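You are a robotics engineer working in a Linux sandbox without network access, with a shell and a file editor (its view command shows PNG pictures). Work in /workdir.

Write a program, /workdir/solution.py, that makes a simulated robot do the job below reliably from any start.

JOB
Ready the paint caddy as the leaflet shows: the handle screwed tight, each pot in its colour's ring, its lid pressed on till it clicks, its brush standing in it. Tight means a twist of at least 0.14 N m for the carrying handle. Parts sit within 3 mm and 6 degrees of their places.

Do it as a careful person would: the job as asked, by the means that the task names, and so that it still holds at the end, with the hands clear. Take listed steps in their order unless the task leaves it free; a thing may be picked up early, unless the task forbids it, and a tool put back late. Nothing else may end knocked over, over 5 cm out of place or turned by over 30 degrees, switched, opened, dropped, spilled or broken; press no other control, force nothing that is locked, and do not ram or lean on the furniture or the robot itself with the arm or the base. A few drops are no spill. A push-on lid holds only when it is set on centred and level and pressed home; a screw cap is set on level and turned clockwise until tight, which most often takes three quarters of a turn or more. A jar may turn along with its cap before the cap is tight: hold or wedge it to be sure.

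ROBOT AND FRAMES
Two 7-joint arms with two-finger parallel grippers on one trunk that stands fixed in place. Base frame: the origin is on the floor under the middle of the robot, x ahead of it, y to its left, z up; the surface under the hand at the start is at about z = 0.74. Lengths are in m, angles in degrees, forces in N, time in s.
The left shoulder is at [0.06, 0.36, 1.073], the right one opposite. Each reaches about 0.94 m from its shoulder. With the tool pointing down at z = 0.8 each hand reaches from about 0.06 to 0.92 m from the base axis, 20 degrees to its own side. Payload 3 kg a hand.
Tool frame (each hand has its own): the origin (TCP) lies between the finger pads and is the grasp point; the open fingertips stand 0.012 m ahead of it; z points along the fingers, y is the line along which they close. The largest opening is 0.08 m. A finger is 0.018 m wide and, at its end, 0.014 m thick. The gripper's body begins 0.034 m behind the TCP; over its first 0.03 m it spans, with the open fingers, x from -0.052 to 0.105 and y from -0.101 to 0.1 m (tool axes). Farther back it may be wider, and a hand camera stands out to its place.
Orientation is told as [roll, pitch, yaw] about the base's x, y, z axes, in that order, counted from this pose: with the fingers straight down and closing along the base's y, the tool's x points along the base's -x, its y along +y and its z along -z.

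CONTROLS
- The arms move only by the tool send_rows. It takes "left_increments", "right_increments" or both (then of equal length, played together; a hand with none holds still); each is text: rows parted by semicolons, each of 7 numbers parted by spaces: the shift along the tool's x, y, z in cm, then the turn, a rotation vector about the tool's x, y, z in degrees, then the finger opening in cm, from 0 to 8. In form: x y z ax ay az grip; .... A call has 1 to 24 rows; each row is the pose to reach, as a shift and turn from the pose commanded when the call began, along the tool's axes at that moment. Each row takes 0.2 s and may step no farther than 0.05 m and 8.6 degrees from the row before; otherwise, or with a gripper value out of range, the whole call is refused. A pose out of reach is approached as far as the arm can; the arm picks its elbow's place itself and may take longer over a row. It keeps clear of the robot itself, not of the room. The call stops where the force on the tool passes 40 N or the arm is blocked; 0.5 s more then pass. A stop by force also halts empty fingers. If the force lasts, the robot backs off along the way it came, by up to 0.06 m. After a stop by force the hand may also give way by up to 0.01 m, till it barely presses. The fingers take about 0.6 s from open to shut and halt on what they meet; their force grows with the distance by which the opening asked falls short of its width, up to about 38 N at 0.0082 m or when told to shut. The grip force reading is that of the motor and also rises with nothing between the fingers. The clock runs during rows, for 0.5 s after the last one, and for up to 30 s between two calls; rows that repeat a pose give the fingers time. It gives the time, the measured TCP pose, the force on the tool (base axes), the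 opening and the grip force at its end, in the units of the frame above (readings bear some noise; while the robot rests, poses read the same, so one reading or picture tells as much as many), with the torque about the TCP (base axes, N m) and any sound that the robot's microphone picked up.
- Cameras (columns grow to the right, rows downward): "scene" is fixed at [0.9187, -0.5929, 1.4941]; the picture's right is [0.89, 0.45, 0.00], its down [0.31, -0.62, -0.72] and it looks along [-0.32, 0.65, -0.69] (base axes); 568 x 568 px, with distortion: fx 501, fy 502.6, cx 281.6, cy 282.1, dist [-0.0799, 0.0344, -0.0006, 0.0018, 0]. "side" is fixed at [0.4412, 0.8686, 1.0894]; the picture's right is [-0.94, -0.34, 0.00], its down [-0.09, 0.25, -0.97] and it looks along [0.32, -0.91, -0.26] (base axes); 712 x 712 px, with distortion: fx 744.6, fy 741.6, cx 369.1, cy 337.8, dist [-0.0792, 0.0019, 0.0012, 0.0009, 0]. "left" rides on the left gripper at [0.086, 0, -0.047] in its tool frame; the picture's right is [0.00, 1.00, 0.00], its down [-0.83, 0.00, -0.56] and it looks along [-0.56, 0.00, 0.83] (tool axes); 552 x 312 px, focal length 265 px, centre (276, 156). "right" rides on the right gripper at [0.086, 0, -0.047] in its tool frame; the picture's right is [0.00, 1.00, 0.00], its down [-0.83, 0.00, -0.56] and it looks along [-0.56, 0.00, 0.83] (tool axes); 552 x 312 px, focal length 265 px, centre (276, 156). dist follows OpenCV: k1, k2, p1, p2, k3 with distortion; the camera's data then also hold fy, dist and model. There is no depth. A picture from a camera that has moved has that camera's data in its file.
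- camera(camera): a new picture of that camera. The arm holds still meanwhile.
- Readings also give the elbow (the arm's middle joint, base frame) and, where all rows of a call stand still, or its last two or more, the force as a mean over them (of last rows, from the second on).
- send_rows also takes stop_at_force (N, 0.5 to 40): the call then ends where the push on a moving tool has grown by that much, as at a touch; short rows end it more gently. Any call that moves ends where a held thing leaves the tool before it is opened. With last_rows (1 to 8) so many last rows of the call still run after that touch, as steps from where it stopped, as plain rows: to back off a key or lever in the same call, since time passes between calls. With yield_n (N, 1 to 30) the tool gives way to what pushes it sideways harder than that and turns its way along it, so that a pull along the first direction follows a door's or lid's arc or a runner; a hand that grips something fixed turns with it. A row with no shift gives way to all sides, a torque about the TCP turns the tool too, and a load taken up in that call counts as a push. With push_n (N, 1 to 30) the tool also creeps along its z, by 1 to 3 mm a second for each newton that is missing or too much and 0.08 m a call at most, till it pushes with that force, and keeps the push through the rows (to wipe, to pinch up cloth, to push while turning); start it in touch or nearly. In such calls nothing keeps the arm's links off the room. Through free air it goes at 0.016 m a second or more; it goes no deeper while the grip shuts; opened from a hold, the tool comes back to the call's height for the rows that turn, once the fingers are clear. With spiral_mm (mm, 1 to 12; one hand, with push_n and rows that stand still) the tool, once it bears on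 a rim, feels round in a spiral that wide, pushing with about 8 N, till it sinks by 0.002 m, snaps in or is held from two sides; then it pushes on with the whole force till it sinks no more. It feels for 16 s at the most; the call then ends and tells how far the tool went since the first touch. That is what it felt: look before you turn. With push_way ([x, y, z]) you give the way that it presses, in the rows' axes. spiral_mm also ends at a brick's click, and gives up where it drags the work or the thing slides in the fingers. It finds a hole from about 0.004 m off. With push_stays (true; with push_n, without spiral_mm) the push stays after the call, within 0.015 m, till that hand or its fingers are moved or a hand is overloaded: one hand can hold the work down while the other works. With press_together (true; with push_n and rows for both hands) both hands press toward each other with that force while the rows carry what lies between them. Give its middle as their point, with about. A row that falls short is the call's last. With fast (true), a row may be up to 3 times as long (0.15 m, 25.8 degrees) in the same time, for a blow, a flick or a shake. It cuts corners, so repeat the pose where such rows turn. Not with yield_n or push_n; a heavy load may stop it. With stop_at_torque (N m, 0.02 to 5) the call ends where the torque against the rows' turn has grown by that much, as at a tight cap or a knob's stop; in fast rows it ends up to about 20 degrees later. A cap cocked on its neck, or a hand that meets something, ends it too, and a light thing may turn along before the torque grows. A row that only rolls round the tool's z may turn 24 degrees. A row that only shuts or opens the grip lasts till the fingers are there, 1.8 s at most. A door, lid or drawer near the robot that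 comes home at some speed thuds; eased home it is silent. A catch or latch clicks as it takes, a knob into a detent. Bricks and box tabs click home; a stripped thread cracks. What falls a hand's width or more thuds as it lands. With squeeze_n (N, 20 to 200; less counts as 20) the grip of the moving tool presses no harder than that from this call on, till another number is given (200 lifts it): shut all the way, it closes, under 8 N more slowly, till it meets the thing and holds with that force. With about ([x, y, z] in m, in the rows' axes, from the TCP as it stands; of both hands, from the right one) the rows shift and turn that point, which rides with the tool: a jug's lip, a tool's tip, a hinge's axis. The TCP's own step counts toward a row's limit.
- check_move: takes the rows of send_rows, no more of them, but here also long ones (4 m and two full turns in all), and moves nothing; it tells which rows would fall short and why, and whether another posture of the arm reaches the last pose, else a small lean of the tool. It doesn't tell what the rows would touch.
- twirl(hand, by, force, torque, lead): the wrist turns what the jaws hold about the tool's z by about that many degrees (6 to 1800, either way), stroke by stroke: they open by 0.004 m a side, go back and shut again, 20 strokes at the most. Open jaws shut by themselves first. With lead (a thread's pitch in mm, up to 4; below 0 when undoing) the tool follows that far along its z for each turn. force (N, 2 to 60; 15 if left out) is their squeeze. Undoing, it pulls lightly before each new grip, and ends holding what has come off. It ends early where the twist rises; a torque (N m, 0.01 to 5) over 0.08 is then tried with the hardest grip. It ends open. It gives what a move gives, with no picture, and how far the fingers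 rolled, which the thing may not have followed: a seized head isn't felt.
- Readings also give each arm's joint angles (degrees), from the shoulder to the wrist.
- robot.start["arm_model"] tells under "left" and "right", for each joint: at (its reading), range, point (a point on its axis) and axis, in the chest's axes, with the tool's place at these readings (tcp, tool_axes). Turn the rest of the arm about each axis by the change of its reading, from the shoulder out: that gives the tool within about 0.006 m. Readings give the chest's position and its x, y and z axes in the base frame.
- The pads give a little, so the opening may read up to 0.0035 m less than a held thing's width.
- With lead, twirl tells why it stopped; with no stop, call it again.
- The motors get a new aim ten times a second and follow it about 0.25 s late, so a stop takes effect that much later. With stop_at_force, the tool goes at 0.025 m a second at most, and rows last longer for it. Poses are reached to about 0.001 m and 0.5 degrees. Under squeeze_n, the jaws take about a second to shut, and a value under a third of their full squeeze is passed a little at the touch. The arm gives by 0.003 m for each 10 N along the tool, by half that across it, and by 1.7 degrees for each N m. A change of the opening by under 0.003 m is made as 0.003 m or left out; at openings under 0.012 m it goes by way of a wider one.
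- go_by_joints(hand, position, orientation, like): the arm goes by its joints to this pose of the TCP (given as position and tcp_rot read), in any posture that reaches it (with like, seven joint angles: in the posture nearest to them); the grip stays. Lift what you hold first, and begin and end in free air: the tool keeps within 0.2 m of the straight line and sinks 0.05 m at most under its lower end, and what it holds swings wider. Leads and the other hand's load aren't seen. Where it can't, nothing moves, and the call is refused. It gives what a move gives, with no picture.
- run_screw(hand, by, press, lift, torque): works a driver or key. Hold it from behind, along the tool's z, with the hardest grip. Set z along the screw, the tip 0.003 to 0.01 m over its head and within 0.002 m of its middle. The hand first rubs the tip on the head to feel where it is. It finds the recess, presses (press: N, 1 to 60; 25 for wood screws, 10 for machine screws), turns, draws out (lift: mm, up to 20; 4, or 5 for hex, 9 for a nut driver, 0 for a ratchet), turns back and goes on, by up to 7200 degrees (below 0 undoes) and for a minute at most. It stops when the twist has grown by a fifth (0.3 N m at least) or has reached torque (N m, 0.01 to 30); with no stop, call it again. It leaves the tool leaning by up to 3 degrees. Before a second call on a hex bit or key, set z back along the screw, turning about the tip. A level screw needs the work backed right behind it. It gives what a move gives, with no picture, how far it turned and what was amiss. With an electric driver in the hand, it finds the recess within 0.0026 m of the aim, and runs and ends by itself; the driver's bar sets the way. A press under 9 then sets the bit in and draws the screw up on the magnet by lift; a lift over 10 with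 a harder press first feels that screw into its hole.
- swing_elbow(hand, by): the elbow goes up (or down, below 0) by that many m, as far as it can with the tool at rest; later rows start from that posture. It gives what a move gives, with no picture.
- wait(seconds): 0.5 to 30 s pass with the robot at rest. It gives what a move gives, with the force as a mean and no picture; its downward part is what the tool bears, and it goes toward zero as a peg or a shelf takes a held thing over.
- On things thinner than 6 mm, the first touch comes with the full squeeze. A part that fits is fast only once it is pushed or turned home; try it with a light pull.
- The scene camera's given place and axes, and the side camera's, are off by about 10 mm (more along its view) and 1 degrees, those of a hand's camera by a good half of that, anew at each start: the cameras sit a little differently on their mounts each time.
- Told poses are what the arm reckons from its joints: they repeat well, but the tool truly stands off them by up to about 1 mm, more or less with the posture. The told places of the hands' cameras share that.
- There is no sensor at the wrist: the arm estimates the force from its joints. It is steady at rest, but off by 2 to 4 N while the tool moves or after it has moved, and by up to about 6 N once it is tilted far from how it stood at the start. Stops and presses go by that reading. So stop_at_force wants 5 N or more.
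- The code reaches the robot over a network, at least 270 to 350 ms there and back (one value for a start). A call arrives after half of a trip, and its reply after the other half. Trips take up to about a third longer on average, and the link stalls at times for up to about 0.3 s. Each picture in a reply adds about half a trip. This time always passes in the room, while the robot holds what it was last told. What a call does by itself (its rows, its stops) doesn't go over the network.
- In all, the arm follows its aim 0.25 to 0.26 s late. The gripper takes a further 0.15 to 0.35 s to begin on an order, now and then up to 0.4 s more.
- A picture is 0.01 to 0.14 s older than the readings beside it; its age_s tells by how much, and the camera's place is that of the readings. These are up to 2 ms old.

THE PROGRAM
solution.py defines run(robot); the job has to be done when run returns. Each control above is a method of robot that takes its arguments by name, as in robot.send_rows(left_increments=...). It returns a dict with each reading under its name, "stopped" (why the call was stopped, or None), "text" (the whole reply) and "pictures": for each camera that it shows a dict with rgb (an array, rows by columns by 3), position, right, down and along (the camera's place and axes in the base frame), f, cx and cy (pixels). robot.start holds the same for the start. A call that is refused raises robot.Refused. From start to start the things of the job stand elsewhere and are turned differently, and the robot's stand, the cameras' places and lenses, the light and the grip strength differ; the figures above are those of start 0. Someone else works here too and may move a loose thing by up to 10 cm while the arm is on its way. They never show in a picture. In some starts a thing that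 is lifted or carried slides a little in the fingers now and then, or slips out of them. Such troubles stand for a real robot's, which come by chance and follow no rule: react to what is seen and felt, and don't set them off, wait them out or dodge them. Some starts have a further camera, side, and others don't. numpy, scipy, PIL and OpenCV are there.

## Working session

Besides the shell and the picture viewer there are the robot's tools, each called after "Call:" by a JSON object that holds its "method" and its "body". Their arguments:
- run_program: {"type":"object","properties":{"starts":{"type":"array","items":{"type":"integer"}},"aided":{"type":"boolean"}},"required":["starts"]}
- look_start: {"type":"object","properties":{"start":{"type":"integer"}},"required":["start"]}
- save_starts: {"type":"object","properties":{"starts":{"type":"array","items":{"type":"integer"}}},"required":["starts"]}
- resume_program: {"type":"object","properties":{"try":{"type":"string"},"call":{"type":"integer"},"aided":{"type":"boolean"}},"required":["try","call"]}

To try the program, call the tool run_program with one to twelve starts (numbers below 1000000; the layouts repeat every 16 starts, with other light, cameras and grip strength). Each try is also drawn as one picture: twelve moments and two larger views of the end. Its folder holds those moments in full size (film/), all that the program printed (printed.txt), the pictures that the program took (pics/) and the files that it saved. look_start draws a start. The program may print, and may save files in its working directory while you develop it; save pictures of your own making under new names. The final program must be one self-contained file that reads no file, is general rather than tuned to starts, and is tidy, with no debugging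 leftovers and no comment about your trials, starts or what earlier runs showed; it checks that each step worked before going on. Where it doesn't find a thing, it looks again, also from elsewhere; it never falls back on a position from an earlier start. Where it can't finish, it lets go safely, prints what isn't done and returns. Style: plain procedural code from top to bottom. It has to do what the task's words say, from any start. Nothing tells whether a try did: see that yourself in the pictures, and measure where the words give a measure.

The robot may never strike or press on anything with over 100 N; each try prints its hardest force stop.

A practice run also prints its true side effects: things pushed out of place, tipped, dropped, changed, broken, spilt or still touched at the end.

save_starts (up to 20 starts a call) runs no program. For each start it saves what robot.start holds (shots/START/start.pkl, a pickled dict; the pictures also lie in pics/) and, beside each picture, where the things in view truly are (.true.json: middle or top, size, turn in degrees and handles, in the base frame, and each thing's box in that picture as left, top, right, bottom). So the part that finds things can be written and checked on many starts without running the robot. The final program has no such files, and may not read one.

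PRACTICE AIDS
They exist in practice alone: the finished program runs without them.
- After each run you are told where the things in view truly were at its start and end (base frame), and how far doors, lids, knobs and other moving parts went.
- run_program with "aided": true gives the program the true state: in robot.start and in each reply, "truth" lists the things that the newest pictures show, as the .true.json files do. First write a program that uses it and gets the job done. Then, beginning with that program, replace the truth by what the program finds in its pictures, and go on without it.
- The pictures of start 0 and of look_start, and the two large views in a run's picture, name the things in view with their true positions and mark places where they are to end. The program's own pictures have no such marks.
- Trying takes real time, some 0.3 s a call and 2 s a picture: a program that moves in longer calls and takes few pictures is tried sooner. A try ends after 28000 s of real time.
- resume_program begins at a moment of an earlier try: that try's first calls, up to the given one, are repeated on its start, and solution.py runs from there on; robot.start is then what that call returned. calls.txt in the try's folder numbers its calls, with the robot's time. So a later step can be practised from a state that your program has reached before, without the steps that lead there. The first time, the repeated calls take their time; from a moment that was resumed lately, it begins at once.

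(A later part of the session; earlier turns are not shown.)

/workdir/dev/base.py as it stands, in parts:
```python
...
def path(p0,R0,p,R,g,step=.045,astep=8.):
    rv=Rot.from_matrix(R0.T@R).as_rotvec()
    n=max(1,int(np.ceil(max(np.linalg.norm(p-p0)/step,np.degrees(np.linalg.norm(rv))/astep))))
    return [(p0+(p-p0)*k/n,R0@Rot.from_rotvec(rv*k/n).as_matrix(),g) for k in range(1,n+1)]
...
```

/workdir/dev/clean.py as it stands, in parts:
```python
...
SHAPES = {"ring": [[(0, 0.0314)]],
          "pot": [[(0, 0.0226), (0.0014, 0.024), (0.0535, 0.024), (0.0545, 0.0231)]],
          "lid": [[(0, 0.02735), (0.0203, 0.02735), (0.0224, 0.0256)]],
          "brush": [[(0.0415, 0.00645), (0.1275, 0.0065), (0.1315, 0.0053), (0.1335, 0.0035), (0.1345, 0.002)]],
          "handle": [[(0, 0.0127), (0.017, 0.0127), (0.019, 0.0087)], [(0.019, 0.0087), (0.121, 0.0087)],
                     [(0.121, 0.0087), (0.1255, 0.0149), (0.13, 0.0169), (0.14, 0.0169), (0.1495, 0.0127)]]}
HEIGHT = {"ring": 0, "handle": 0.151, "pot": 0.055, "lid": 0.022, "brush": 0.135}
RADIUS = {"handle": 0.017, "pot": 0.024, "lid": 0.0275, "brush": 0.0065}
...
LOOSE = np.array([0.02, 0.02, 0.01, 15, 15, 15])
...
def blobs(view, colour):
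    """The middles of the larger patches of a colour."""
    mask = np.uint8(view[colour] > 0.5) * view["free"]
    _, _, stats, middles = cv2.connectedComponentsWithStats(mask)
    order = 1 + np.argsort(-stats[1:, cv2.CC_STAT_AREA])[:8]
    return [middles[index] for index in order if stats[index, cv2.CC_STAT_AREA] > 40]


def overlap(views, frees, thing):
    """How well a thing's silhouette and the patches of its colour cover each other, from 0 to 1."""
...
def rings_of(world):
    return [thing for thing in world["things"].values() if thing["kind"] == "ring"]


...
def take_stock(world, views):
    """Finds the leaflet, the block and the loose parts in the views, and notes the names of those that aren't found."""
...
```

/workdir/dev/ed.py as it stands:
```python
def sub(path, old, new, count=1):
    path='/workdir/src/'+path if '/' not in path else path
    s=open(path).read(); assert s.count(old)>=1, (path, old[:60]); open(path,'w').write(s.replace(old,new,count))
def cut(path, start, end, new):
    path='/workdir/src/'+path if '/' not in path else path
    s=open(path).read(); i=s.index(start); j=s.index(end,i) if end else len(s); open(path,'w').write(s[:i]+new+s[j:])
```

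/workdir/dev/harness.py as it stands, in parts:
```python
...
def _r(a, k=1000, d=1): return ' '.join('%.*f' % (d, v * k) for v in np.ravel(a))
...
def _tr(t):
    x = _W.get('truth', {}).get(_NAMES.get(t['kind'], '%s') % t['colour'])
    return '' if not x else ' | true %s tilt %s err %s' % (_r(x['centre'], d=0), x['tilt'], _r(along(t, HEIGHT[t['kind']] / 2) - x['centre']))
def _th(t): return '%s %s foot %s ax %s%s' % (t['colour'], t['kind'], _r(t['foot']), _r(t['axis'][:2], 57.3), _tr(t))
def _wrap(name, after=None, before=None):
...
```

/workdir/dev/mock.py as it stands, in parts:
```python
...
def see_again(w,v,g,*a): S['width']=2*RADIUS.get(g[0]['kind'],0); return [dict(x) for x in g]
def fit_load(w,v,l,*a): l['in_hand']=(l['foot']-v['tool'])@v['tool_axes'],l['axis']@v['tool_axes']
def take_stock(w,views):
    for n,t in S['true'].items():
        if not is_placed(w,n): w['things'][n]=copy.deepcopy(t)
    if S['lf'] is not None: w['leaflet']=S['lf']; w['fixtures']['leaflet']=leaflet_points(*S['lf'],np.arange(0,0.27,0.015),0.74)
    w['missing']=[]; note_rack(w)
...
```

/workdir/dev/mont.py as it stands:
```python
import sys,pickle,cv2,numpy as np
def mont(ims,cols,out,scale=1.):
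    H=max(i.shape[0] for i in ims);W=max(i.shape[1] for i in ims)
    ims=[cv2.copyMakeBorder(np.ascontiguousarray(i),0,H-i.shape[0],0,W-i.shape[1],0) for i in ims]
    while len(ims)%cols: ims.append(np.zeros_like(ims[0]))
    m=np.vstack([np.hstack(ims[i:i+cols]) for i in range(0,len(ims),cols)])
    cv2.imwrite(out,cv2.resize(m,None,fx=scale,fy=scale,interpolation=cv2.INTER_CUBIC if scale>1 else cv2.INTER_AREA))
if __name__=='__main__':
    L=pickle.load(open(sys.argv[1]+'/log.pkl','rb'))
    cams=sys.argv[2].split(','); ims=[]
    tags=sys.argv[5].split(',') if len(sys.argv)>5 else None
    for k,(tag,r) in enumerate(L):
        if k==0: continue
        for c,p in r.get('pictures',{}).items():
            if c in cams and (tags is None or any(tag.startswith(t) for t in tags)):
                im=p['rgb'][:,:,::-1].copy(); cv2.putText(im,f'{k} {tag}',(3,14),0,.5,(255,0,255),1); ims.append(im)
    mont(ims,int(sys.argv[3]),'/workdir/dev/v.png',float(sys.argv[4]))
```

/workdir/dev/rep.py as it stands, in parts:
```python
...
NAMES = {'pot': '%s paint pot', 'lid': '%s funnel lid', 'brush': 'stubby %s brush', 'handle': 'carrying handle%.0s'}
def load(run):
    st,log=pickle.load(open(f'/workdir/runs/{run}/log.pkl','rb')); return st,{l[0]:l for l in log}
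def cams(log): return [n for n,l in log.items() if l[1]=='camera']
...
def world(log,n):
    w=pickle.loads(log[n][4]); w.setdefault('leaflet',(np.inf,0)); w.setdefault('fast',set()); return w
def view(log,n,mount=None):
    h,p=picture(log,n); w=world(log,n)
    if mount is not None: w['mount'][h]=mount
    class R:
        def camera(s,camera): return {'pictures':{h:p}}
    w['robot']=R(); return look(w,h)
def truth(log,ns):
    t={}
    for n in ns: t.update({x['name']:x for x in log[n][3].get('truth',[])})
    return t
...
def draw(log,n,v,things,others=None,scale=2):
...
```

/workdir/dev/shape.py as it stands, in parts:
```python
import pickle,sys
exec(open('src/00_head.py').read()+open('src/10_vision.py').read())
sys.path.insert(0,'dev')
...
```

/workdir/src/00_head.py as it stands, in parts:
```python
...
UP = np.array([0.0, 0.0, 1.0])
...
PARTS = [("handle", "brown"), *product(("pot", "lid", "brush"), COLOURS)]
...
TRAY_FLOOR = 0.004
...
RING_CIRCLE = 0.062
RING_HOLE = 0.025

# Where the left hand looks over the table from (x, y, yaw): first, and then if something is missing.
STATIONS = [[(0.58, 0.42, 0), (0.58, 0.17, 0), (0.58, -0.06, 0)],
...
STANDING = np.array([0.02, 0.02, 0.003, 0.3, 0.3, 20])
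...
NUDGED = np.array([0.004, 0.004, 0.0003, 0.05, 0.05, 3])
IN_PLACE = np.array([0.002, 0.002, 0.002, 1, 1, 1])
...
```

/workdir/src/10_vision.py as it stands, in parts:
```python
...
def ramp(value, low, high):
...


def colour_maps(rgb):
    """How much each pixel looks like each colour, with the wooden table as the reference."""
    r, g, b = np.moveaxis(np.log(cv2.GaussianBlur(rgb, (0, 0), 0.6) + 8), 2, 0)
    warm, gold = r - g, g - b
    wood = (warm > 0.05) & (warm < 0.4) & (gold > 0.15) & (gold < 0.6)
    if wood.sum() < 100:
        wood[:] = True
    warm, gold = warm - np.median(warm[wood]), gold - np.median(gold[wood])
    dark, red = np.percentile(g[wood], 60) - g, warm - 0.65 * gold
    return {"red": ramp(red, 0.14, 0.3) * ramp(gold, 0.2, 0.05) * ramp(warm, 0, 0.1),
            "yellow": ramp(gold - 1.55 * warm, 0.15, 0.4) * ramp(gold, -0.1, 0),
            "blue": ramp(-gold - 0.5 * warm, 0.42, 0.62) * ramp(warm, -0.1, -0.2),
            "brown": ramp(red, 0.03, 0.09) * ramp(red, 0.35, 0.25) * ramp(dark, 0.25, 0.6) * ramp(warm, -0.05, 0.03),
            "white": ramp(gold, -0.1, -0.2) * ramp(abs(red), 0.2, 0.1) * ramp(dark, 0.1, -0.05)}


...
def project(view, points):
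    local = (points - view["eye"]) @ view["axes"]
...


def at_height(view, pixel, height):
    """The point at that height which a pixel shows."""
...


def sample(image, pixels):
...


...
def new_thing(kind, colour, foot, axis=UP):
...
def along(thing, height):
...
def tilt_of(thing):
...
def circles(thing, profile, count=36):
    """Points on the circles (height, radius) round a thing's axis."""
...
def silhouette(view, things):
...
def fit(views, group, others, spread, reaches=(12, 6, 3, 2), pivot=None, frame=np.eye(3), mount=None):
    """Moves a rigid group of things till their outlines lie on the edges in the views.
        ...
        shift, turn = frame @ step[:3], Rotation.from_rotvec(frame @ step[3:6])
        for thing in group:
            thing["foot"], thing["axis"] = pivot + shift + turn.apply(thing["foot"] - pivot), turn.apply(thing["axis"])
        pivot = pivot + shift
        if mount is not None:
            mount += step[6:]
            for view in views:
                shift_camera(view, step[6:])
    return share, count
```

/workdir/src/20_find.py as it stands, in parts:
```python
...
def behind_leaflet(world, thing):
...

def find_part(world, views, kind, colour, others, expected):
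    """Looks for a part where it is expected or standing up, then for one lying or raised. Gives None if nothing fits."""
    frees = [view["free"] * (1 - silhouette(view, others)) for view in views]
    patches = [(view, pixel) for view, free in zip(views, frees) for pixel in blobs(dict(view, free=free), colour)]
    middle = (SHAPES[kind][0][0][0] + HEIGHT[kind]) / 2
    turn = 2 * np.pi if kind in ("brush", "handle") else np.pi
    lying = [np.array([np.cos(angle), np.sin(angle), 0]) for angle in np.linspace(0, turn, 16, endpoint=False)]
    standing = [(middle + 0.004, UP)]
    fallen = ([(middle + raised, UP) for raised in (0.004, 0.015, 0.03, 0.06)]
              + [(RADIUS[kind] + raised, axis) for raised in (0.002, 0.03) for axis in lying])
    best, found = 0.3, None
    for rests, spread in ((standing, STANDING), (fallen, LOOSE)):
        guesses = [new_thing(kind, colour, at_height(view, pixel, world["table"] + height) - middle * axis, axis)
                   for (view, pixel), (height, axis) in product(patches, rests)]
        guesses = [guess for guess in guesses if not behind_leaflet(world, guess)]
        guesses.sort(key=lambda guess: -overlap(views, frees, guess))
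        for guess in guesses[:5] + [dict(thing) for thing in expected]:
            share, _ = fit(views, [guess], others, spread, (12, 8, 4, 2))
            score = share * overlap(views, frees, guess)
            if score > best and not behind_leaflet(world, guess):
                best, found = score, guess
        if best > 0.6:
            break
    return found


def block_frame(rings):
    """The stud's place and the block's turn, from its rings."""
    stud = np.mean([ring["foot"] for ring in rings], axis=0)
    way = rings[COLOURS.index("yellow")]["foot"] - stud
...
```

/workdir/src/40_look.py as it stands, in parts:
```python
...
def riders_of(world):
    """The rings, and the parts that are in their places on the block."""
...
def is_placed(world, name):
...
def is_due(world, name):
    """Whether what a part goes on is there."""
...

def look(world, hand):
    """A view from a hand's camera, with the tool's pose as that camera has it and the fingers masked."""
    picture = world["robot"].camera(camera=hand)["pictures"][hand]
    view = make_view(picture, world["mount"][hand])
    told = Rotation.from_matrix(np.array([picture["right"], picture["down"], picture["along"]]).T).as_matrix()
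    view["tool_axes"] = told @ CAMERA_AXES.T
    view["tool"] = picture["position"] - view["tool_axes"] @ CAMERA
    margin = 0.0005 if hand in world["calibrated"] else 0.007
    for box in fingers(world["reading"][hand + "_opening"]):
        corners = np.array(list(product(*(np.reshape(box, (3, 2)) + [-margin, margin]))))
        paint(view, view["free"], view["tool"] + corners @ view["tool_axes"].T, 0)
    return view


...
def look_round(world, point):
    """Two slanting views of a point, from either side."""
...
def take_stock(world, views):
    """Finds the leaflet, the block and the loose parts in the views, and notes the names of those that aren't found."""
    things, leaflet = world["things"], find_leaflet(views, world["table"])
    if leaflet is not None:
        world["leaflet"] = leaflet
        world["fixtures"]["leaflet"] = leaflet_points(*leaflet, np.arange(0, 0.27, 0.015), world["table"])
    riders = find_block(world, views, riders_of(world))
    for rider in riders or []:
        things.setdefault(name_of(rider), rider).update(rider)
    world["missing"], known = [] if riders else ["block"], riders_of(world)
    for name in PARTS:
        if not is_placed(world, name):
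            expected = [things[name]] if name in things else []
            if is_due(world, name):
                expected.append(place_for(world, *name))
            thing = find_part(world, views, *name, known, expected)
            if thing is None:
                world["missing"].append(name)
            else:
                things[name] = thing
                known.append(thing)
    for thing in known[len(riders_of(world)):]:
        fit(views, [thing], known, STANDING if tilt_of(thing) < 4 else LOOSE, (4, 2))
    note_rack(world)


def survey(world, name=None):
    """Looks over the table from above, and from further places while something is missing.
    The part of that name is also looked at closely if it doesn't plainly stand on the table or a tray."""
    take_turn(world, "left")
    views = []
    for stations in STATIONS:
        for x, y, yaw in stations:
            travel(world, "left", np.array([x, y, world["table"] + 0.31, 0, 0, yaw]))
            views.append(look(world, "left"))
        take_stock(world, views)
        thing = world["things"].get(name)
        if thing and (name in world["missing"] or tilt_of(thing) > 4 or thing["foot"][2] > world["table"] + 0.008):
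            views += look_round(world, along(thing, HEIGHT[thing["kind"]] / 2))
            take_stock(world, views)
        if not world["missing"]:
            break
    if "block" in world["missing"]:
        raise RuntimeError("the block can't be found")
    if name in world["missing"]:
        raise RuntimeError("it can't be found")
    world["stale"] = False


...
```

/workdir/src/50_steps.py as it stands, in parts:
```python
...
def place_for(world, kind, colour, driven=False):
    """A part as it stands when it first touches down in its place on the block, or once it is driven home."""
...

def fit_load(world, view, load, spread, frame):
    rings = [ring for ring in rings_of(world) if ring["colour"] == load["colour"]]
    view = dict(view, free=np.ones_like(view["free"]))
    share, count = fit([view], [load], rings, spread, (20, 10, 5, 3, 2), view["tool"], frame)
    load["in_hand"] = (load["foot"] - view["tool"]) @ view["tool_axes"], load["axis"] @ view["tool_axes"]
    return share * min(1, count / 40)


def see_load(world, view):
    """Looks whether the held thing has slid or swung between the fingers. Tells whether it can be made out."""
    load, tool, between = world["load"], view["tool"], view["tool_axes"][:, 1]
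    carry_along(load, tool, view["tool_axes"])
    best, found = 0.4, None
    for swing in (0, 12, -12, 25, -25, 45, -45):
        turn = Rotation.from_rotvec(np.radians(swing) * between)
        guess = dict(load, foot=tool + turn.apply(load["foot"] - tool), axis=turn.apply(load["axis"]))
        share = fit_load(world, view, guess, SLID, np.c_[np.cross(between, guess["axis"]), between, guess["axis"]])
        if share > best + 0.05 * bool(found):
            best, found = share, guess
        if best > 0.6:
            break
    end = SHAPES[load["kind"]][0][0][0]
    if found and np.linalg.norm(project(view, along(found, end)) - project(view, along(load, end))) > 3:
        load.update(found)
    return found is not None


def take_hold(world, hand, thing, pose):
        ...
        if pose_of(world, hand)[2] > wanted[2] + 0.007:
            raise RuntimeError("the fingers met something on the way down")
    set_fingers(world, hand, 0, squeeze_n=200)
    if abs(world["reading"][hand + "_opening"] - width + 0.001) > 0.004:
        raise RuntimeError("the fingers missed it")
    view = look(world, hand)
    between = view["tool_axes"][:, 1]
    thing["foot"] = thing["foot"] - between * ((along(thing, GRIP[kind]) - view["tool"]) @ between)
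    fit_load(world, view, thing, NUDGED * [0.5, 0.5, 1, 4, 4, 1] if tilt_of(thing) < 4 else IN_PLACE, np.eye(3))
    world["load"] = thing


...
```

```bash
cd /workdir; cat > /tmp/e.py <<'E'
import sys; sys.path.insert(0,'dev')
from ed import *
sub('10_vision.py','''    return {"red": ramp(red''','''    grey = ramp(gold, -0.1, -0.2) * ramp(abs(red), 0.2, 0.1)
    return {"red": ramp(red''')
sub('10_vision.py','''            "white": ramp(gold, -0.1, -0.2) * ramp(abs(red), 0.2, 0.1) * ramp(dark, 0.1, -0.05)}''','''            "grey": grey * ramp(gold, -0.7, -0.55), "white": grey * ramp(dark, 0.1, -0.05)}''')
sub('20_find.py','''def find_part(''','''def turned_over(thing):
    """A thing the other way round, with its coloured part in the same place."""
    kind = thing["kind"]
    return dict(thing, foot=along(thing, SHAPES[kind][0][0][0] + HEIGHT[kind]), axis=-thing["axis"])


def evidence(view, thing):
    """How much a view speaks for a thing being this way round: by the handle's knob, by a brush's metal ferrule,
    or by the rim that is brighter than the hollow of a pot or lid."""
    kind, radius = thing["kind"], RADIUS[thing["kind"]]
    if kind in ("handle", "brush"):
        colour, mark = ("brown", (0.135, 0.0155)) if kind == "handle" else ("grey", (0.033, 0.003))
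        seen = sample(view[colour] * view["free"], project(view, circles(thing, [mark]))[None])
        return seen.mean() * (45 < tilt_of(thing) < 135)
    height, outward = (HEIGHT[kind], thing["axis"]) if kind == "pot" else (0, -thing["axis"])
    sight = view["eye"] - along(thing, height)
    facing = sight @ outward / np.linalg.norm(sight)
    pixels = project(view, circles(thing, [(height, radius - 0.0015), (height, radius - 0.0055)]))[None]
    if facing < 0.25 or sample(view["free"], pixels).min() == 0:
        return 0
    rim, hollow = np.log(sample(view["light"], pixels).max(2) + 2).reshape(2, -1)
    return facing * (np.median(rim - hollow) - (0.45 if kind == "pot" else 0.25))


def find_part(''')
sub('20_find.py','''        if best > 0.6:
            break
    return found


def block_frame''','''        if best > 0.6:
            break
    if found and sum(evidence(view, turned_over(found)) - evidence(view, found) for view in views) > 0:
        return turned_over(found)
    return found


def block_frame''')
E
python3 /tmp/e.py; dev/build.sh; cat > dev/t10.py <<'E'
from rep import *
def trial(run,ns,names=None):
    st,log=load(run); w=world(log,ns[-1]); views=[view(log,n) for n in ns]; tr=truth(log,ns)
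    for name in list(w['things']):
        if name[0]!='ring' and not w['things'][name].get('placed'): del w['things'][name]
    t=time.time(); take_stock(w,views); print(run,ns,'missing',w['missing'],'%.1fs'%(time.time()-t))
    for name,th in w['things'].items():
        if name[0]=='ring' or th.get('placed'): continue
        x=tr.get(NAMES[name[0]]%name[1])
        if x is None: print('   ',name,'NO TRUTH',th['foot']); continue
        e=(along(th,HEIGHT[name[0]]/2)-x['centre'])*1000
        if x['tilt']>3 or np.linalg.norm(e)>3 or tilt_of(th)>3 or sum(evidence(v,th)-evidence(v,turned_over(th)) for v in views)<0.3 and name[0] in('pot','lid'):
            print('   ',name,'err',e.round(1),'axis',th['axis'].round(2),'true tilt',x['tilt'],'ev',np.round([evidence(v,th)-evidence(v,turned_over(th)) for v in views],2))
if __name__=='__main__':
    trial('015_start2',[68,71]); trial('015_start2',[90,93]); trial('015_start2',[111,114]); trial('015_start2',[185,188])
    trial('015_start2',[191,194,197,200,203,206,209,212])
    trial('014_start14',[419,422,425,428,431]); trial('014_start14',[499,502,505,508,511]); trial('014_start14',[763,766,769,772,775])
E
python3 dev/t10.py; grep -n -B12 -A12 "slipped" runs/014_start*/full.txt | cut -c1-190 | grep -v "  #   " | head -80
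```

```text
1236 dev/clean.py
015_start2 [68, 71] missing [('brush', 'blue')] 1.5s
    ('handle', 'brown') err [ 49.5  36.6 -52.5] axis [-0.78 -0.62  0.08] true tilt 0 ev [0.19 0.  ]
    ('pot', 'red') err [0.4 1.5 0.2] axis [0. 1. 0.] true tilt 90 ev [0.   0.35]
    ('pot', 'yellow') err [ -17.6 -431.3  -21.6] axis [ 0.23 -0.87 -0.44] true tilt 0 ev [0.31 0.44]
    ('pot', 'blue') err [-1.6 -2.1  2.8] axis [-0.  0.  1.] true tilt 0 ev [0 0]
    ('lid', 'red') err [-1.   0.8  0.9] axis [ 0. -0.  1.] true tilt 0 ev [0 0]
    ('lid', 'yellow') err [ 25.1 424.    1.9] axis [-0.  0.  1.] true tilt 0 ev [0 0]
    ('brush', 'red') err [ 97.7 239.  -29.6] axis [ 0.98  0.06 -0.21] true tilt 0 ev [0. 0.]
    ('brush', 'yellow') err [ 27.  -66.9 -32.1] axis [ 0.37 -0.92  0.16] true tilt 0 ev [0. 0.]
015_start2 [90, 93] missing [('brush', 'blue')] 1.3s
    ('handle', 'brown') err [ 51.   38.4 -52.2] axis [-0.77 -0.63  0.07] true tilt 0 ev [0.21 0.  ]
    ('pot', 'red') err [0.8 0.8 0.5] axis [ 0. -0. -1.] true tilt 180 ev [0.4 0.4]
    ('pot', 'yellow') err [ -17.1 -431.6  -21.5] axis [ 0.25 -0.86 -0.45] true tilt 0 ev [0.32 0.47]
    ('pot', 'blue') err [-1.4 -1.3  2.3] axis [ 0. -0.  1.] true tilt 0 ev [0 0]
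    ('lid', 'red') err [-1.   1.   0.9] axis [-0. -0.  1.] true tilt 0 ev [0 0]
    ('lid', 'yellow') err [ 25.2 424.7   1.6] axis [-0.  0.  1.] true tilt 0 ev [0 0]
    ('brush', 'red') err [ 97.1 239.5 -30.3] axis [ 0.98  0.05 -0.2 ] true tilt 0 ev [0. 0.]
    ('brush', 'yellow') err [-0.4  1.2  4. ] axis [0. 0. 1.] true tilt 0 ev [0. 0.]
015_start2 [111, 114] missing [('handle', 'brown'), ('pot', 'blue'), ('brush', 'red'), ('brush', 'yellow'), ('brush', 'blue')] 1.4s
    ('pot', 'red') err [0.6 1.  0.3] axis [ 0.  0. -1.] true tilt 180 ev [0.59 0.4 ]
    ('lid', 'red') err [-1.4  2.6  1.7] axis [-0. -0.  1.] true tilt 0 ev [0 0]
    ('lid', 'yellow') err [-0.2  1.3  0.1] axis [-0.01  1.   -0.02] true tilt 91 ev [0.07 0.1 ]
    ('lid', 'blue') err [ 46.6 119.5  56.3] axis [ 0.06  1.   -0.01] true tilt 0 ev [0 0]
015_start2 [185, 188] missing ['block'] 1.2s
    ('handle', 'brown') err [-0.2  2.1  1.3] axis [-0.   -1.    0.04] true tilt 88 ev [0.47 0.58]
    ('pot', 'red') err [1.1 1.  0.7] axis [ 0.02  0.01 -1.  ] true tilt 180 ev [0.3 0. ]
    ('pot', 'yellow') err [3.5 3.3 0.3] axis [-0. -0.  1.] true tilt 0 ev [0.09 0.  ]
    ('pot', 'blue') err [2.5 1.2 1.7] axis [ 0. -0.  1.] true tilt 0 ev [0 0]
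    ('lid', 'red') err [-0.6  1.   1. ] axis [-0.  0.  1.] true tilt 0 ev [0.13 0.14]
    ('lid', 'yellow') err [0.1 0.6 1.3] axis [ 0.02  1.   -0.02] true tilt 91 ev [0.34 0.  ]
    ('lid', 'blue') err [-1.4  0.8  1. ] axis [-0.  0.  1.] true tilt 0 ev [0 0]
    ('brush', 'red') err [-1.   0.4  3.8] axis [-0. -0.  1.] true tilt 0 ev [0. 0.]
    ('brush', 'yellow') err [-0.5  0.9  3.6] axis [-0. -0.  1.] true tilt 0 ev [0. 0.]
    ('brush', 'blue') err [-0.8  1.2  3.7] axis [ 0. -0.  1.] true tilt 0 ev [0. 0.]
015_start2 [191, 194, 197, 200, 203, 206, 209, 212] missing [('handle', 'brown')] 6.6s
    ('pot', 'red') err [0.4 1.1 0.9] axis [-0.01  0.02 -1.  ] true tilt 180 ev [0.   0.   0.   0.   0.37 0.35 0.   0.31]
    ('lid', 'yellow') err [0.1 1.5 0.5] axis [-0.01  1.   -0.  ] true tilt 91 ev [0.   0.   0.   0.   0.13 0.   0.   0.03]
    ('brush', 'blue') err [-1.   1.7  2.8] axis [-0.  0.  1.] true tilt 0 ev [0. 0. 0. 0. 0. 0. 0. 0.]
014_start14 [419, 422, 425, 428, 431] missing [] 0.9s
    ('brush', 'blue') err [-0.3  2.8 -0.6] axis [ 0.  1. -0.] true tilt 90 ev [0. 0. 0. 1. 1.]
014_start14 [499, 502, 505, 508, 511] missing [] 0.9s
    ('brush', 'blue') err [-0.7  2.2  0.5] axis [ 0.01  1.   -0.  ] true tilt 90 ev [0. 0. 0. 1. 1.]
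014_start14 [763, 766, 769, 772, 775] missing [] 0.9s
    ('brush', 'blue') err [-0.3  1.3  0.6] axis [ 0. -1.  0.] true tilt 90 ev [0.   0.   0.   0.95 1.  ]
runs/014_start14/full.txt-819-  plan 0.6s left [ 0.465  0.147  0.758  0.    50.    89.534] None
runs/014_start14/full.txt-820-  route 0.018 True 2.4s
runs/014_start14/full.txt-821-  #593 l n=24  t=993 p=465.2 144.4 954.2 r=0.5 42.3 67.5 F=0.3 2.4 0.6 Tz=0.15 o=30.6/0 
runs/014_start14/full.txt-822-  #594 l n=8  t=996 p=464.6 146.4 812.8 r=-0.2 50.0 89.4 F=-2.0 3.0 1.7 Tz=0.04 o=30.6/0 
runs/014_start14/full.txt-823-  #595 picture left
runs/014_start14/full.txt-824-  see True share 1.00 n 122 blue brush foot 464.2 25.8 745.7 ax 0.4 57.3 | true 465 92 746 tilt 90 err -0.3 1.3 -0.1
runs/014_start14/full.txt-825-  #596 l n=1  t=997 p=465.0 143.7 797.5 r=-0.2 50.0 89.4 F=-1.3 2.2 2.2 Tz=0.06 o=30.6/0 
runs/014_start14/full.txt-826-  #597 l n=3 _force=8 t=1000 p=464.9 143.8 757.6 r=0.7 50.0 90.1 F=-0.3 1.9 2.5 Tz=-0.03 o=30.6/0 
runs/014_start14/full.txt-827-  #598 l n=1 eeze_n=200 t=1001 p=464.9 143.6 756.6 r=0.7 49.9 90.1 F=-0.8 2.3 2.6 Tz=-0.01 o=11.6/35 
runs/014_start14/full.txt-828-  #599 l n=3  t=1003 p=464.0 143.5 802.0 r=0.8 49.9 90.1 F=-1.5 3.0 1.2 Tz=0.08 o=11.6/35 
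runs/014_start14/full.txt-829-  #601 l n=24  t=1007 p=543.0 169.9 919.1 r=0.6 1.4 9.1 F=0.4 0.7 0.2 Tz=-0.04 o=0.0/27 STOP ['stopped in row 14 (left hand): the held thing left the tool; the 
runs/014_start14/full.txt:830:blue brush: it slipped out of the fingers
runs/014_start14/full.txt-831-  #602 l n=1  t=1008 p=543.1 170.3 919.0 r=0.6 1.4 9.1 F=-0.2 0.4 -0.1 Tz=0.08 o=12.0/0 
runs/014_start14/full.txt-832-  #603 l n=3  t=1010 p=543.1 170.2 968.9 r=0.6 1.3 9.1 F=0.5 2.7 -0.2 Tz=0.11 o=12.0/0 
runs/014_start14/full.txt-833-  #605 l n=10  t=1013 p=580.2 419.8 1050.1 r=0.1 0.1 0.0 F=0.3 0.9 0.7 Tz=0.12 o=12.0/0 
runs/014_start14/full.txt-834-  #606 picture left
runs/014_start14/full.txt-835-  #608 l n=10  t=1017 p=579.4 169.8 1050.9 r=-0.2 0.1 0.1 F=-0.9 2.1 0.0 Tz=0.15 o=12.0/0 
runs/014_start14/full.txt-836-  #609 picture left
runs/014_start14/full.txt-837-  #611 l n=10  t=1021 p=579.9 -60.2 1049.2 r=-0.2 0.1 0.1 F=-0.8 1.5 1.2 Tz=0.00 o=12.0/0 
runs/014_start14/full.txt-838-  #612 picture left
runs/014_start14/full.txt-839-  stock 0.5s missing [] leaflet [0.865 0.1  ] 
```

```bash
cd /workdir; cat > dev/t11.py <<'E'
from rep import *
from mont import mont
st,log=load('015_start2'); ns=[191,194,197,200,203,206,209,212]; w=world(log,ns[-1]); views=[view(log,n) for n in ns]
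h=w['things']['handle','brown']; rings=rings_of(w)
frees=[v['free']*(1-silhouette(v,rings)) for v in views]
print([ (round(overlap([v],[f],h),2), len(blobs(dict(v,free=f),'brown'))) for v,f in zip(views,frees)], overlap(views,frees,h), fit(views,[dict(h)],rings,LOOSE,(12,8,4,2)))
ims=[]
for n,v in zip(ns[3:],views[3:]):
    ims+=[draw(log,n,v,[h],scale=1),cv2.cvtColor(np.uint8(v['brown']*255),cv2.COLOR_GRAY2BGR)]
mont(ims,4,'dev/v.png',0.9)
E
python3 dev/t11.py
```

```text
[(np.float32(0.0), 5), (np.float32(0.0), 6), (np.float32(0.0), 7), (np.float32(0.0), 4), (np.float32(0.71), 4), (np.float32(0.53), 4), (np.float32(0.0), 3), (np.float32(0.41), 8)] 0.5895822 (np.float64(0.48404255319148937), 188)
```

View /workdir/dev/v.png

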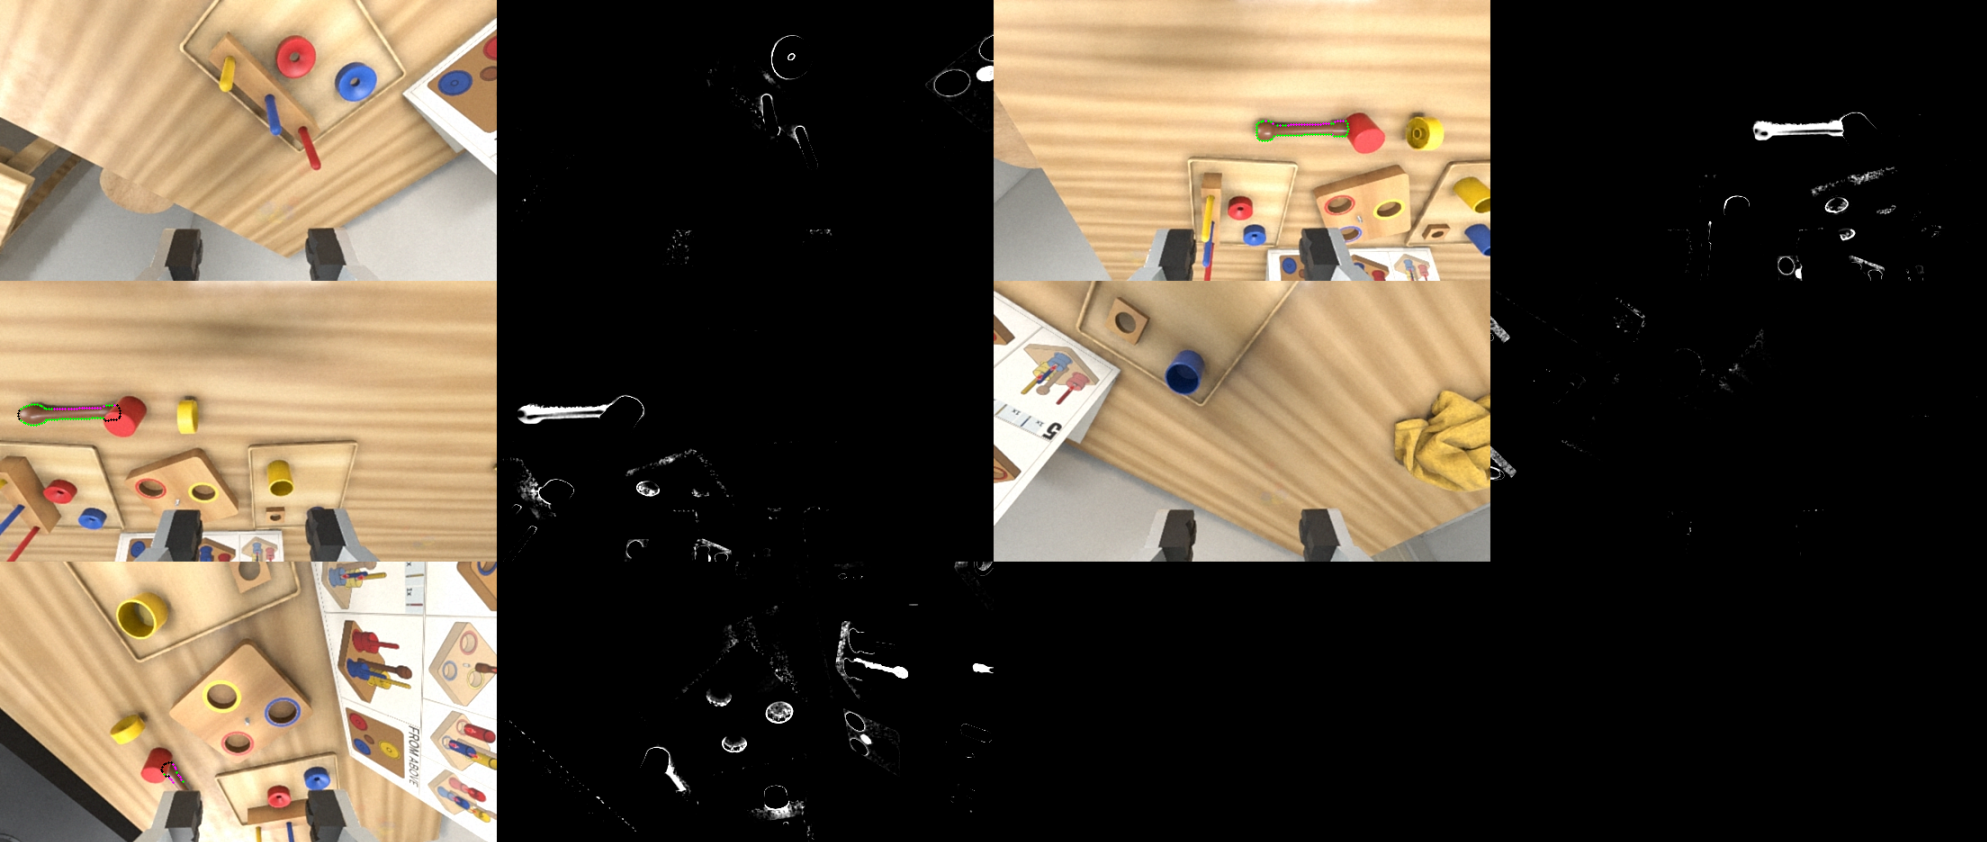

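```bash
cd /workdir; cat > /tmp/e.py <<'E'
import sys; sys.path.insert(0,'dev')
from ed import *
cut('20_find.py','def find_part(','def block_frame','''def find_part(world, views, kind, colour, others, expected, fallen):
    """Looks for a part where it is expected or standing up, or with fallen also lying or raised.
    Gives the best match, with a score from 0 to 1."""
    frees = [view["free"] * (1 - silhouette(view, others)) for view in views]
    middle = (SHAPES[kind][0][0][0] + HEIGHT[kind]) / 2
    rests = [(middle + TRAY_FLOOR, UP)]
    if fallen:
        angles = np.linspace(0, 2 * np.pi if kind == "handle" else np.pi, 16, endpoint=False)
        rests += [(middle + raised, UP) for raised in (0.015, 0.03, 0.06)]
        rests += [(RADIUS[kind] + raised, [np.cos(a), np.sin(a), 0]) for raised in (0.002, 0.03) for a in angles]
    ranked = []
    for view, free in zip(views, frees):
        for pixel in blobs(dict(view, free=free), colour):
            guesses = [new_thing(kind, colour, at_height(view, pixel, world["table"] + height) - middle * np.array(axis), axis)
                       for height, axis in rests]
            scores = [(overlap(views, frees, guess), guess) for guess in guesses if not behind_leaflet(world, guess)]
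            ranked += sorted(scores, key=lambda pair: -pair[0])[:3]
    best = {"score": 0}
    for guess in [guess for _, guess in sorted(ranked, key=lambda pair: -pair[0])[:8]] + list(map(dict, expected)):
        share, _ = fit(views, [guess], others, LOOSE if fallen else STANDING, (12, 8, 4, 2))
        guess["score"] = share * overlap(views, frees, guess)
        if guess["score"] > best["score"] and not behind_leaflet(world, guess):
            best = guess
    if best["score"] and sum(evidence(view, turned_over(best)) - evidence(view, best) for view in views) > 0:
        return turned_over(best)
    return best


''')
cut('40_look.py','''    world["missing"], known = []''','''    for thing in known[len(riders_of''','''    missing, known = [name for name in PARTS if not is_placed(world, name)], riders_of(world)
    for fallen, least in ((False, SURE), (True, 0.2)):
        for name in list(missing):
            expected = [things[name]] if name in things else []
            if is_due(world, name):
                expected.append(place_for(world, *name))
            thing = find_part(world, views, *name, known, expected, fallen)
            if thing["score"] > least:
                things[name] = thing
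                known.append(thing)
                missing.remove(name)
    world["missing"] = missing + ([] if riders else ["block"])
''')
sub('00_head.py','''RING_HOLE = 0.025
''','''RING_HOLE = 0.025
SURE = 0.5                                                              # the score of a find that needs no further look
''')
E
grep -n "known = " src/40_look.py; python3 /tmp/e.py; dev/build.sh; cat > dev/t12.py <<'E'
from rep import *
sc={}
def surveys(run):
    st,log=load(run); cs=cams(log); out=[]
    pos=lambda n: np.array(world(log,n)['reading']['left_position']) if log[n][4] else np.zeros(3)
    for i,n in enumerate(cs):
        if log[n][2]['camera']=='left' and np.linalg.norm(pos(n)-[0.58,0.42,1.05])<0.01 and i+2<len(cs): out.append(cs[i:i+3])
    return log,out
def trial(run,log,ns,forget=True):
    w=world(log,ns[-1]); views=[view(log,n) for n in ns]; tr=truth(log,ns)
    for name in list(w['things']):
        if forget and name[0]!='ring' and not w['things'][name].get('placed'): del w['things'][name]
    t=time.time(); take_stock(w,views); s=''
    for name,th in w['things'].items():
        if name[0]=='ring' or th.get('placed') or name in w['missing']: continue
        x=tr.get(NAMES[name[0]]%name[1]); e=99 if x is None else np.linalg.norm(along(th,HEIGHT[name[0]]/2)-x['centre'])*1000
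        cal='left' in w['calibrated']
        sc.setdefault((name[0],cal,e<(6 if cal else 20)),[]).append(th['score'])
        if e>(6 if cal else 20) or th['score']<SURE or x['tilt']>3: s+=' | %s %s e%.0f s%.2f tilt %.0f/%s'%(*name,e,th['score'],tilt_of(th),x and x['tilt'])
    print(run,ns[0],len(ns),'cal' if 'left' in w['calibrated'] else '   ','missing',w['missing'],'%.1fs'%(time.time()-t),s)
if __name__=='__main__':
    for run in sys.argv[1:]:
        log,S=surveys(run)
        for ns in S[:6]: trial(run,log,ns)
    log=load('015_start2')[1]; trial('015',log,[191,194,197,200,203,206,209,212]); trial('015',log,[191,194,197,185,188])
    for k in sorted(sc): print(k,len(sc[k]),np.percentile(sc[k],[0,10,50,100]).round(2))
E
python3 dev/t12.py 013_start0 013_start11 014_start8 014_start14 015_start2
```

```text
102:    world["missing"], known = [] if riders else ["block"], riders_of(world)
1237 dev/clean.py
013_start0 5 3     missing [] 1.5s  | brush red e21 s0.90 tilt 0/0
013_start0 15 3     missing [] 1.4s  | brush red e21 s0.89 tilt 0/0
013_start0 25 3     missing [] 1.5s  | brush red e20 s0.91 tilt 0/0
013_start0 35 3     missing [] 1.5s  | brush red e21 s0.91 tilt 0/0
013_start0 45 3     missing [] 1.5s  | brush red e21 s0.91 tilt 0/0
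013_start0 55 3     missing [] 1.4s 
013_start11 5 3     missing [] 1.5s 
013_start11 15 3     missing [] 2.2s  | handle brown e8 s0.47 tilt 6/0
013_start11 25 3     missing [] 2.2s  | handle brown e8 s0.50 tilt 6/0
013_start11 35 3     missing [] 2.1s  | handle brown e8 s0.49 tilt 5/0
013_start11 45 3     missing [] 1.5s 
013_start11 55 3     missing [] 2.1s  | handle brown e11 s0.45 tilt 1/0
014_start8 5 3     missing [] 1.4s 
014_start8 43 3 cal missing [] 1.4s 
014_start14 5 3     missing [] 1.3s 
014_start14 42 3 cal missing [] 1.4s 
014_start14 143 3 cal missing [] 1.1s 
014_start14 419 3 cal missing [('brush', 'blue')] 0.6s 
014_start14 499 3 cal missing [('brush', 'blue')] 0.7s 
014_start14 579 3 cal missing [('brush', 'blue')] 0.6s 
015_start2 5 3     missing [] 1.3s 
015_start2 43 3 cal missing [] 1.4s 
015_start2 118 3 cal missing [('pot', 'red'), ('lid', 'yellow')] 1.7s 
015_start2 146 3 cal missing [('pot', 'red'), ('lid', 'yellow')] 1.6s 
015_start2 191 3 cal missing [('handle', 'brown'), ('pot', 'red'), ('lid', 'yellow')] 2.2s 
015 191 8 cal missing [] 7.0s  | pot red e1 s0.88 tilt 179/180 | handle brown e6 s0.34 tilt 82/88 | lid yellow e2 s0.92 tilt 90/91
015 191 5 cal missing [] 4.2s  | pot red e2 s0.89 tilt 179/180 | handle brown e2 s0.65 tilt 88/88 | lid yellow e1 s0.84 tilt 91/91
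('brush', False, np.False_) 5 [0.89 0.9  0.91 0.91]
('brush', False, np.True_) 40 [0.52 0.7  0.86 0.95]
('brush', True, np.True_) 27 [0.66 0.72 0.86 0.92]
('handle', False, np.True_) 15 [0.45 0.48 0.59 0.65]
('handle', True, np.True_) 7 [0.34 0.49 0.64 0.65]
('lid', False, np.True_) 45 [0.74 0.77 0.89 0.93]
('lid', True, np.True_) 24 [0.84 0.85 0.87 0.93]
('pot', False, np.True_) 45 [0.75 0.77 0.82 0.93]
('pot', True, np.True_) 24 [0.74 0.78 0.84 0.9 ]
```

```bash
cd /workdir; cat > /tmp/e.py <<'E'
import sys; sys.path.insert(0,'dev')
from ed import *
sub('00_head.py','''SURE = 0.5                                                              # the score of a find that needs no further look
''','''SURE = 0.55                                                             # the score of a find that needs no further look
PLAIN = {"handle": 0.75}                                                # how much of its outline stands out from the wood
''')
sub('10_vision.py','    return share, count','    return share / PLAIN.get(shown[0]["kind"], 1), count')
cut('40_look.py','''        thing = world["things"].get(name)
        if thing and (name in''','''    if "block" in world["missing"]''','''        thing = world["things"].get(name)
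        if thing and (is_doubtful(world, name) or tilt_of(thing) > 4 or thing["foot"][2] > world["table"] + 0.008):
            views += look_round(world, along(thing, HEIGHT[thing["kind"]] / 2))
            take_stock(world, views)
        if not world["missing"] and not (name and is_doubtful(world, name)):
            break
''')
sub('40_look.py','''def look(world, hand):''','''def is_doubtful(world, name):
    return name in world["missing"] or world["things"][name]["score"] < SURE


def look(world, hand):''')
cut('50_steps.py','def fit_load(','def see_load','''def note_hold(view, load):
    load["in_hand"] = (load["foot"] - view["tool"]) @ view["tool_axes"], load["axis"] @ view["tool_axes"]


def fit_load(world, view, load, spread, frame):
    """Fits the thing between the fingers, and tells how well that went."""
    alike = [rider for rider in riders_of(world) if rider["colour"] == load["colour"] and load["kind"] != "brush"]
    view = dict(view, free=np.ones_like(view["free"]))
    share, count = fit([view], [load], alike, spread, (20, 10, 5, 3, 2), view["tool"], frame)
    note_hold(view, load)
    return share * min(1, count / 40)


''')
cut('50_steps.py','''    fit_load(world, view, thing, NUDGED *''','''    world["load"] = thing''','''    note_hold(view, thing)
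    held = dict(thing)
    if fit_load(world, view, held, NUDGED * [0.5, 0.5, 1, 4, 4, 1] if tilt_of(thing) < 4 else IN_PLACE, np.eye(3)) > 0.6:
        thing.update(held)
''')
sub('/workdir/dev/mock.py',"w['things'][n]=copy.deepcopy(t)","w['things'][n]=dict(copy.deepcopy(t),score=1)")
sub('/workdir/dev/mock.py',"l['axis']@v['tool_axes']\ndef take_stock","l['axis']@v['tool_axes']; return 1\ndef take_stock")
sub('/workdir/dev/harness.py',"return '%s %s foot %s ax %s%s' % (t['colour'], t['kind'], _r(t['foot']), _r(t['axis'][:2], 57.3), _tr(t))","return '%s %s foot %s ax %s s%.2f%s' % (t['colour'], t['kind'], _r(t['foot']), _r(t['axis'][:2], 57.3), t.get('score', 0), _tr(t))")
E
python3 /tmp/e.py; dev/build.sh; python3 dev/t12.py 013_start11 015_start2 | tail -22; python3 dev/t5.py; python3 dev/mock.py 14
```

```text
1250 dev/clean.py
013_start11 5 3     missing [] 1.5s 
013_start11 15 3     missing [] 1.5s 
013_start11 25 3     missing [] 2.1s 
013_start11 35 3     missing [] 1.4s 
013_start11 45 3     missing [] 1.4s 
013_start11 55 3     missing [] 1.4s 
015_start2 5 3     missing [] 1.4s 
015_start2 43 3 cal missing [] 1.4s 
015_start2 118 3 cal missing [('pot', 'red'), ('lid', 'yellow')] 1.7s 
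015_start2 146 3 cal missing [('pot', 'red'), ('lid', 'yellow')] 1.7s 
015_start2 191 3 cal missing [('handle', 'brown'), ('pot', 'red'), ('lid', 'yellow')] 2.3s 
015 191 8 cal missing [] 7.0s  | pot red e1 s0.88 tilt 179/180 | handle brown e6 s0.45 tilt 82/88 | lid yellow e2 s0.92 tilt 90/91
015 191 5 cal missing [] 4.1s  | pot red e2 s0.89 tilt 179/180 | handle brown e2 s0.86 tilt 88/88 | lid yellow e1 s0.84 tilt 91/91
('brush', False, np.True_) 21 [0.72 0.75 0.86 0.93]
('brush', True, np.True_) 18 [0.66 0.74 0.86 0.92]
('handle', False, np.True_) 7 [0.57 0.59 0.66 0.83]
('handle', True, np.True_) 5 [0.45 0.61 0.86 0.87]
('lid', False, np.True_) 21 [0.74 0.76 0.88 0.93]
('lid', True, np.True_) 15 [0.84 0.85 0.87 0.92]
('pot', False, np.True_) 21 [0.75 0.77 0.84 0.93]
('pot', True, np.True_) 15 [0.77 0.8  0.84 0.89]
012 481 handle bro slid: 1.13 dslant -0.1 px 2.4 [-1.4 -1.6  0.4] | grip: 1.13 [-1.2 -1.5  0.2]
014 59 handle bro slid: 1.23 dslant -0.3 px 1.7 [-0.8 -1.5  0.6] | grip: 1.25 [-0.6 -1.1  0.2]
014 59 handle bro slid: 1.05 dslant -0.3 px 2.6 [-0.5 -2.2  0.6] | grip: 1.02 [-0.3 -1.9  0.2]
012 547 pot red slid: 0.94 dslant -0.3 px 4.1 [ 1.   1.5 -0.9] | grip: 0.93 [ 1.1  1.7 -0.5]
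012 583 pot yel slid: 0.91 dslant -0.3 px 1.5 [-1.2  0.1  0.1] | grip: 0.93 [-1.1  0.   0.1]
012 600 pot blu slid: 0.85 dslant 0.3 px 0.6 [ 0.1 -0.  -0.4] | grip: 0.85 [-0.2 -0.  -0.2]
014 135 pot blu slid: 0.88 dslant 0.3 px 1.7 [-0.6 -0.  -0.5] | grip: 0.88 [-0.5 -0.4 -0.2]
014 153 pot yel slid: 0.98 dslant -0.3 px 1.6 [-0.   0.9 -0.2] | grip: 0.97 [ 0.   0.8 -0.1]
014 168 pot red slid: 0.79 dslant 0.1 px 0.5 [-0.1  0.3 -0.1] | grip: 0.80 [-0.2  0.3 -0. ]
014 159 pot red slid: 0.86 dslant 0.2 px 1.3 [-0.2  0.7  0.7] | grip: 0.83 [-0.2  0.5  0.4]
014 177 pot yel slid: 0.93 dslant -0.1 px 1.0 [-0.1 -0.4 -0.1] | grip: 0.92 [-0.  -0.5 -0. ]
014 192 pot blu slid: 0.94 dslant 0.2 px 2.3 [-0.1  0.5 -0.7] | grip: 0.98 [-0.2  0.7 -0.5]
012 617 lid red slid: 0.68 dslant -0.7 px 5.1 [-0.1 -0.1 -2. ] | grip: 0.53 [ 0.1  0.8 -1. ]
012 700 lid yel slid: 0.85 dslant -0.4 px 1.9 [-0.5 -0.2 -0.5] | grip: 0.84 [-0.4 -0.2 -0.5]
012 722 lid blu slid: 0.90 dslant -0.1 px 0.8 [-0.2 -0.2 -0.2] | grip: 0.93 [-0.2 -0.1 -0.1]
014 187 lid blu slid: 0.92 dslant -0.5 px 1.2 [ 0.5  0.1 -0.3] | grip: 0.92 [ 0.5  0.1 -0.1]
014 212 lid yel slid: 0.89 dslant -0.4 px 1.7 [ 0.3  0.1 -0.6] | grip: 0.90 [ 0.2  0.  -0.6]
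014 237 lid red slid: 0.91 dslant -0.8 px 1.4 [-0.5  0.4 -0.4] | grip: 0.85 [-0.2  0.3 -0.4]
014 231 lid red slid: 0.63 dslant -0.1 px 2.4 [-0.2  0.6 -0.5] | grip: 0.62 [-0.1  1.  -0.3]
014 252 lid yel slid: 0.96 dslant -0.4 px 0.6 [-0.2 -0.3 -0.1] | grip: 0.96 [-0.1 -0.2  0. ]
014 273 lid blu slid: 0.85 dslant -0.8 px 2.1 [-0.1 -0.5 -0.6] | grip: 0.85 [ 0.2 -0.6 -0.8]
012 757 brush yel slid: 0.89 dslant -1.4 px 2.9 [-2.6 -0.8 -0.4] | grip: 0.89 [-1.6 -0.5 -0.1]
012 783 brush blu slid: 0.89 dslant -3.8 px 6.4 [-3.   8.   1.3] | grip: 0.89 [-1.4  3.8 -0.1]
014 257 brush blu slid: 0.99 dslant -0.5 px 1.5 [-0.6 -0.9 -0.3] | grip: 0.97 [-0.5 -0.7 -0.1]
014 278 brush yel slid: 0.90 dslant -0.8 px 1.7 [-1.   1.3 -0.1] | grip: 0.88 [-0.4  0.8 -0.1]
014 298 brush red slid: 0.95 dslant 0.1 px 1.3 [ 0.1  0.2 -1.1] | grip: 0.91 [-0.6 -0.4 -0.1]
014 294 brush red slid: 0.97 dslant -0.9 px 1.2 [0.1 0.7 1.6] | grip: 0.96 [0.1 0.4 0.2]
014 312 brush red slid: 0.86 dslant -0.8 px 3.4 [-0.   1.5 -1.1] | grip: 0.82 [-0.1  1.5 -0.3]
014 337 brush yel slid: 0.93 dslant -0.9 px 3.0 [-1.7 -0.5 -0.9] | grip: 0.89 [-1.4 -0.5 -0.1]
014 363 brush blu slid: 0.97 dslant -0.8 px 3.2 [-2.   1.4  0.2] | grip: 0.97 [-1.4  0.5 -0. ]
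014 443 brush blu slid: 0.88 dslant -0.8 px 1.9 [-0.6  1.6 -0.3] | grip: 0.88 [-0.4  1.  -0.2]
The paint caddy is ready.
14 plans l l l l l l r r* l l l checks 44 routes 44 6.2s max 0.9 sim 333 real 16
```

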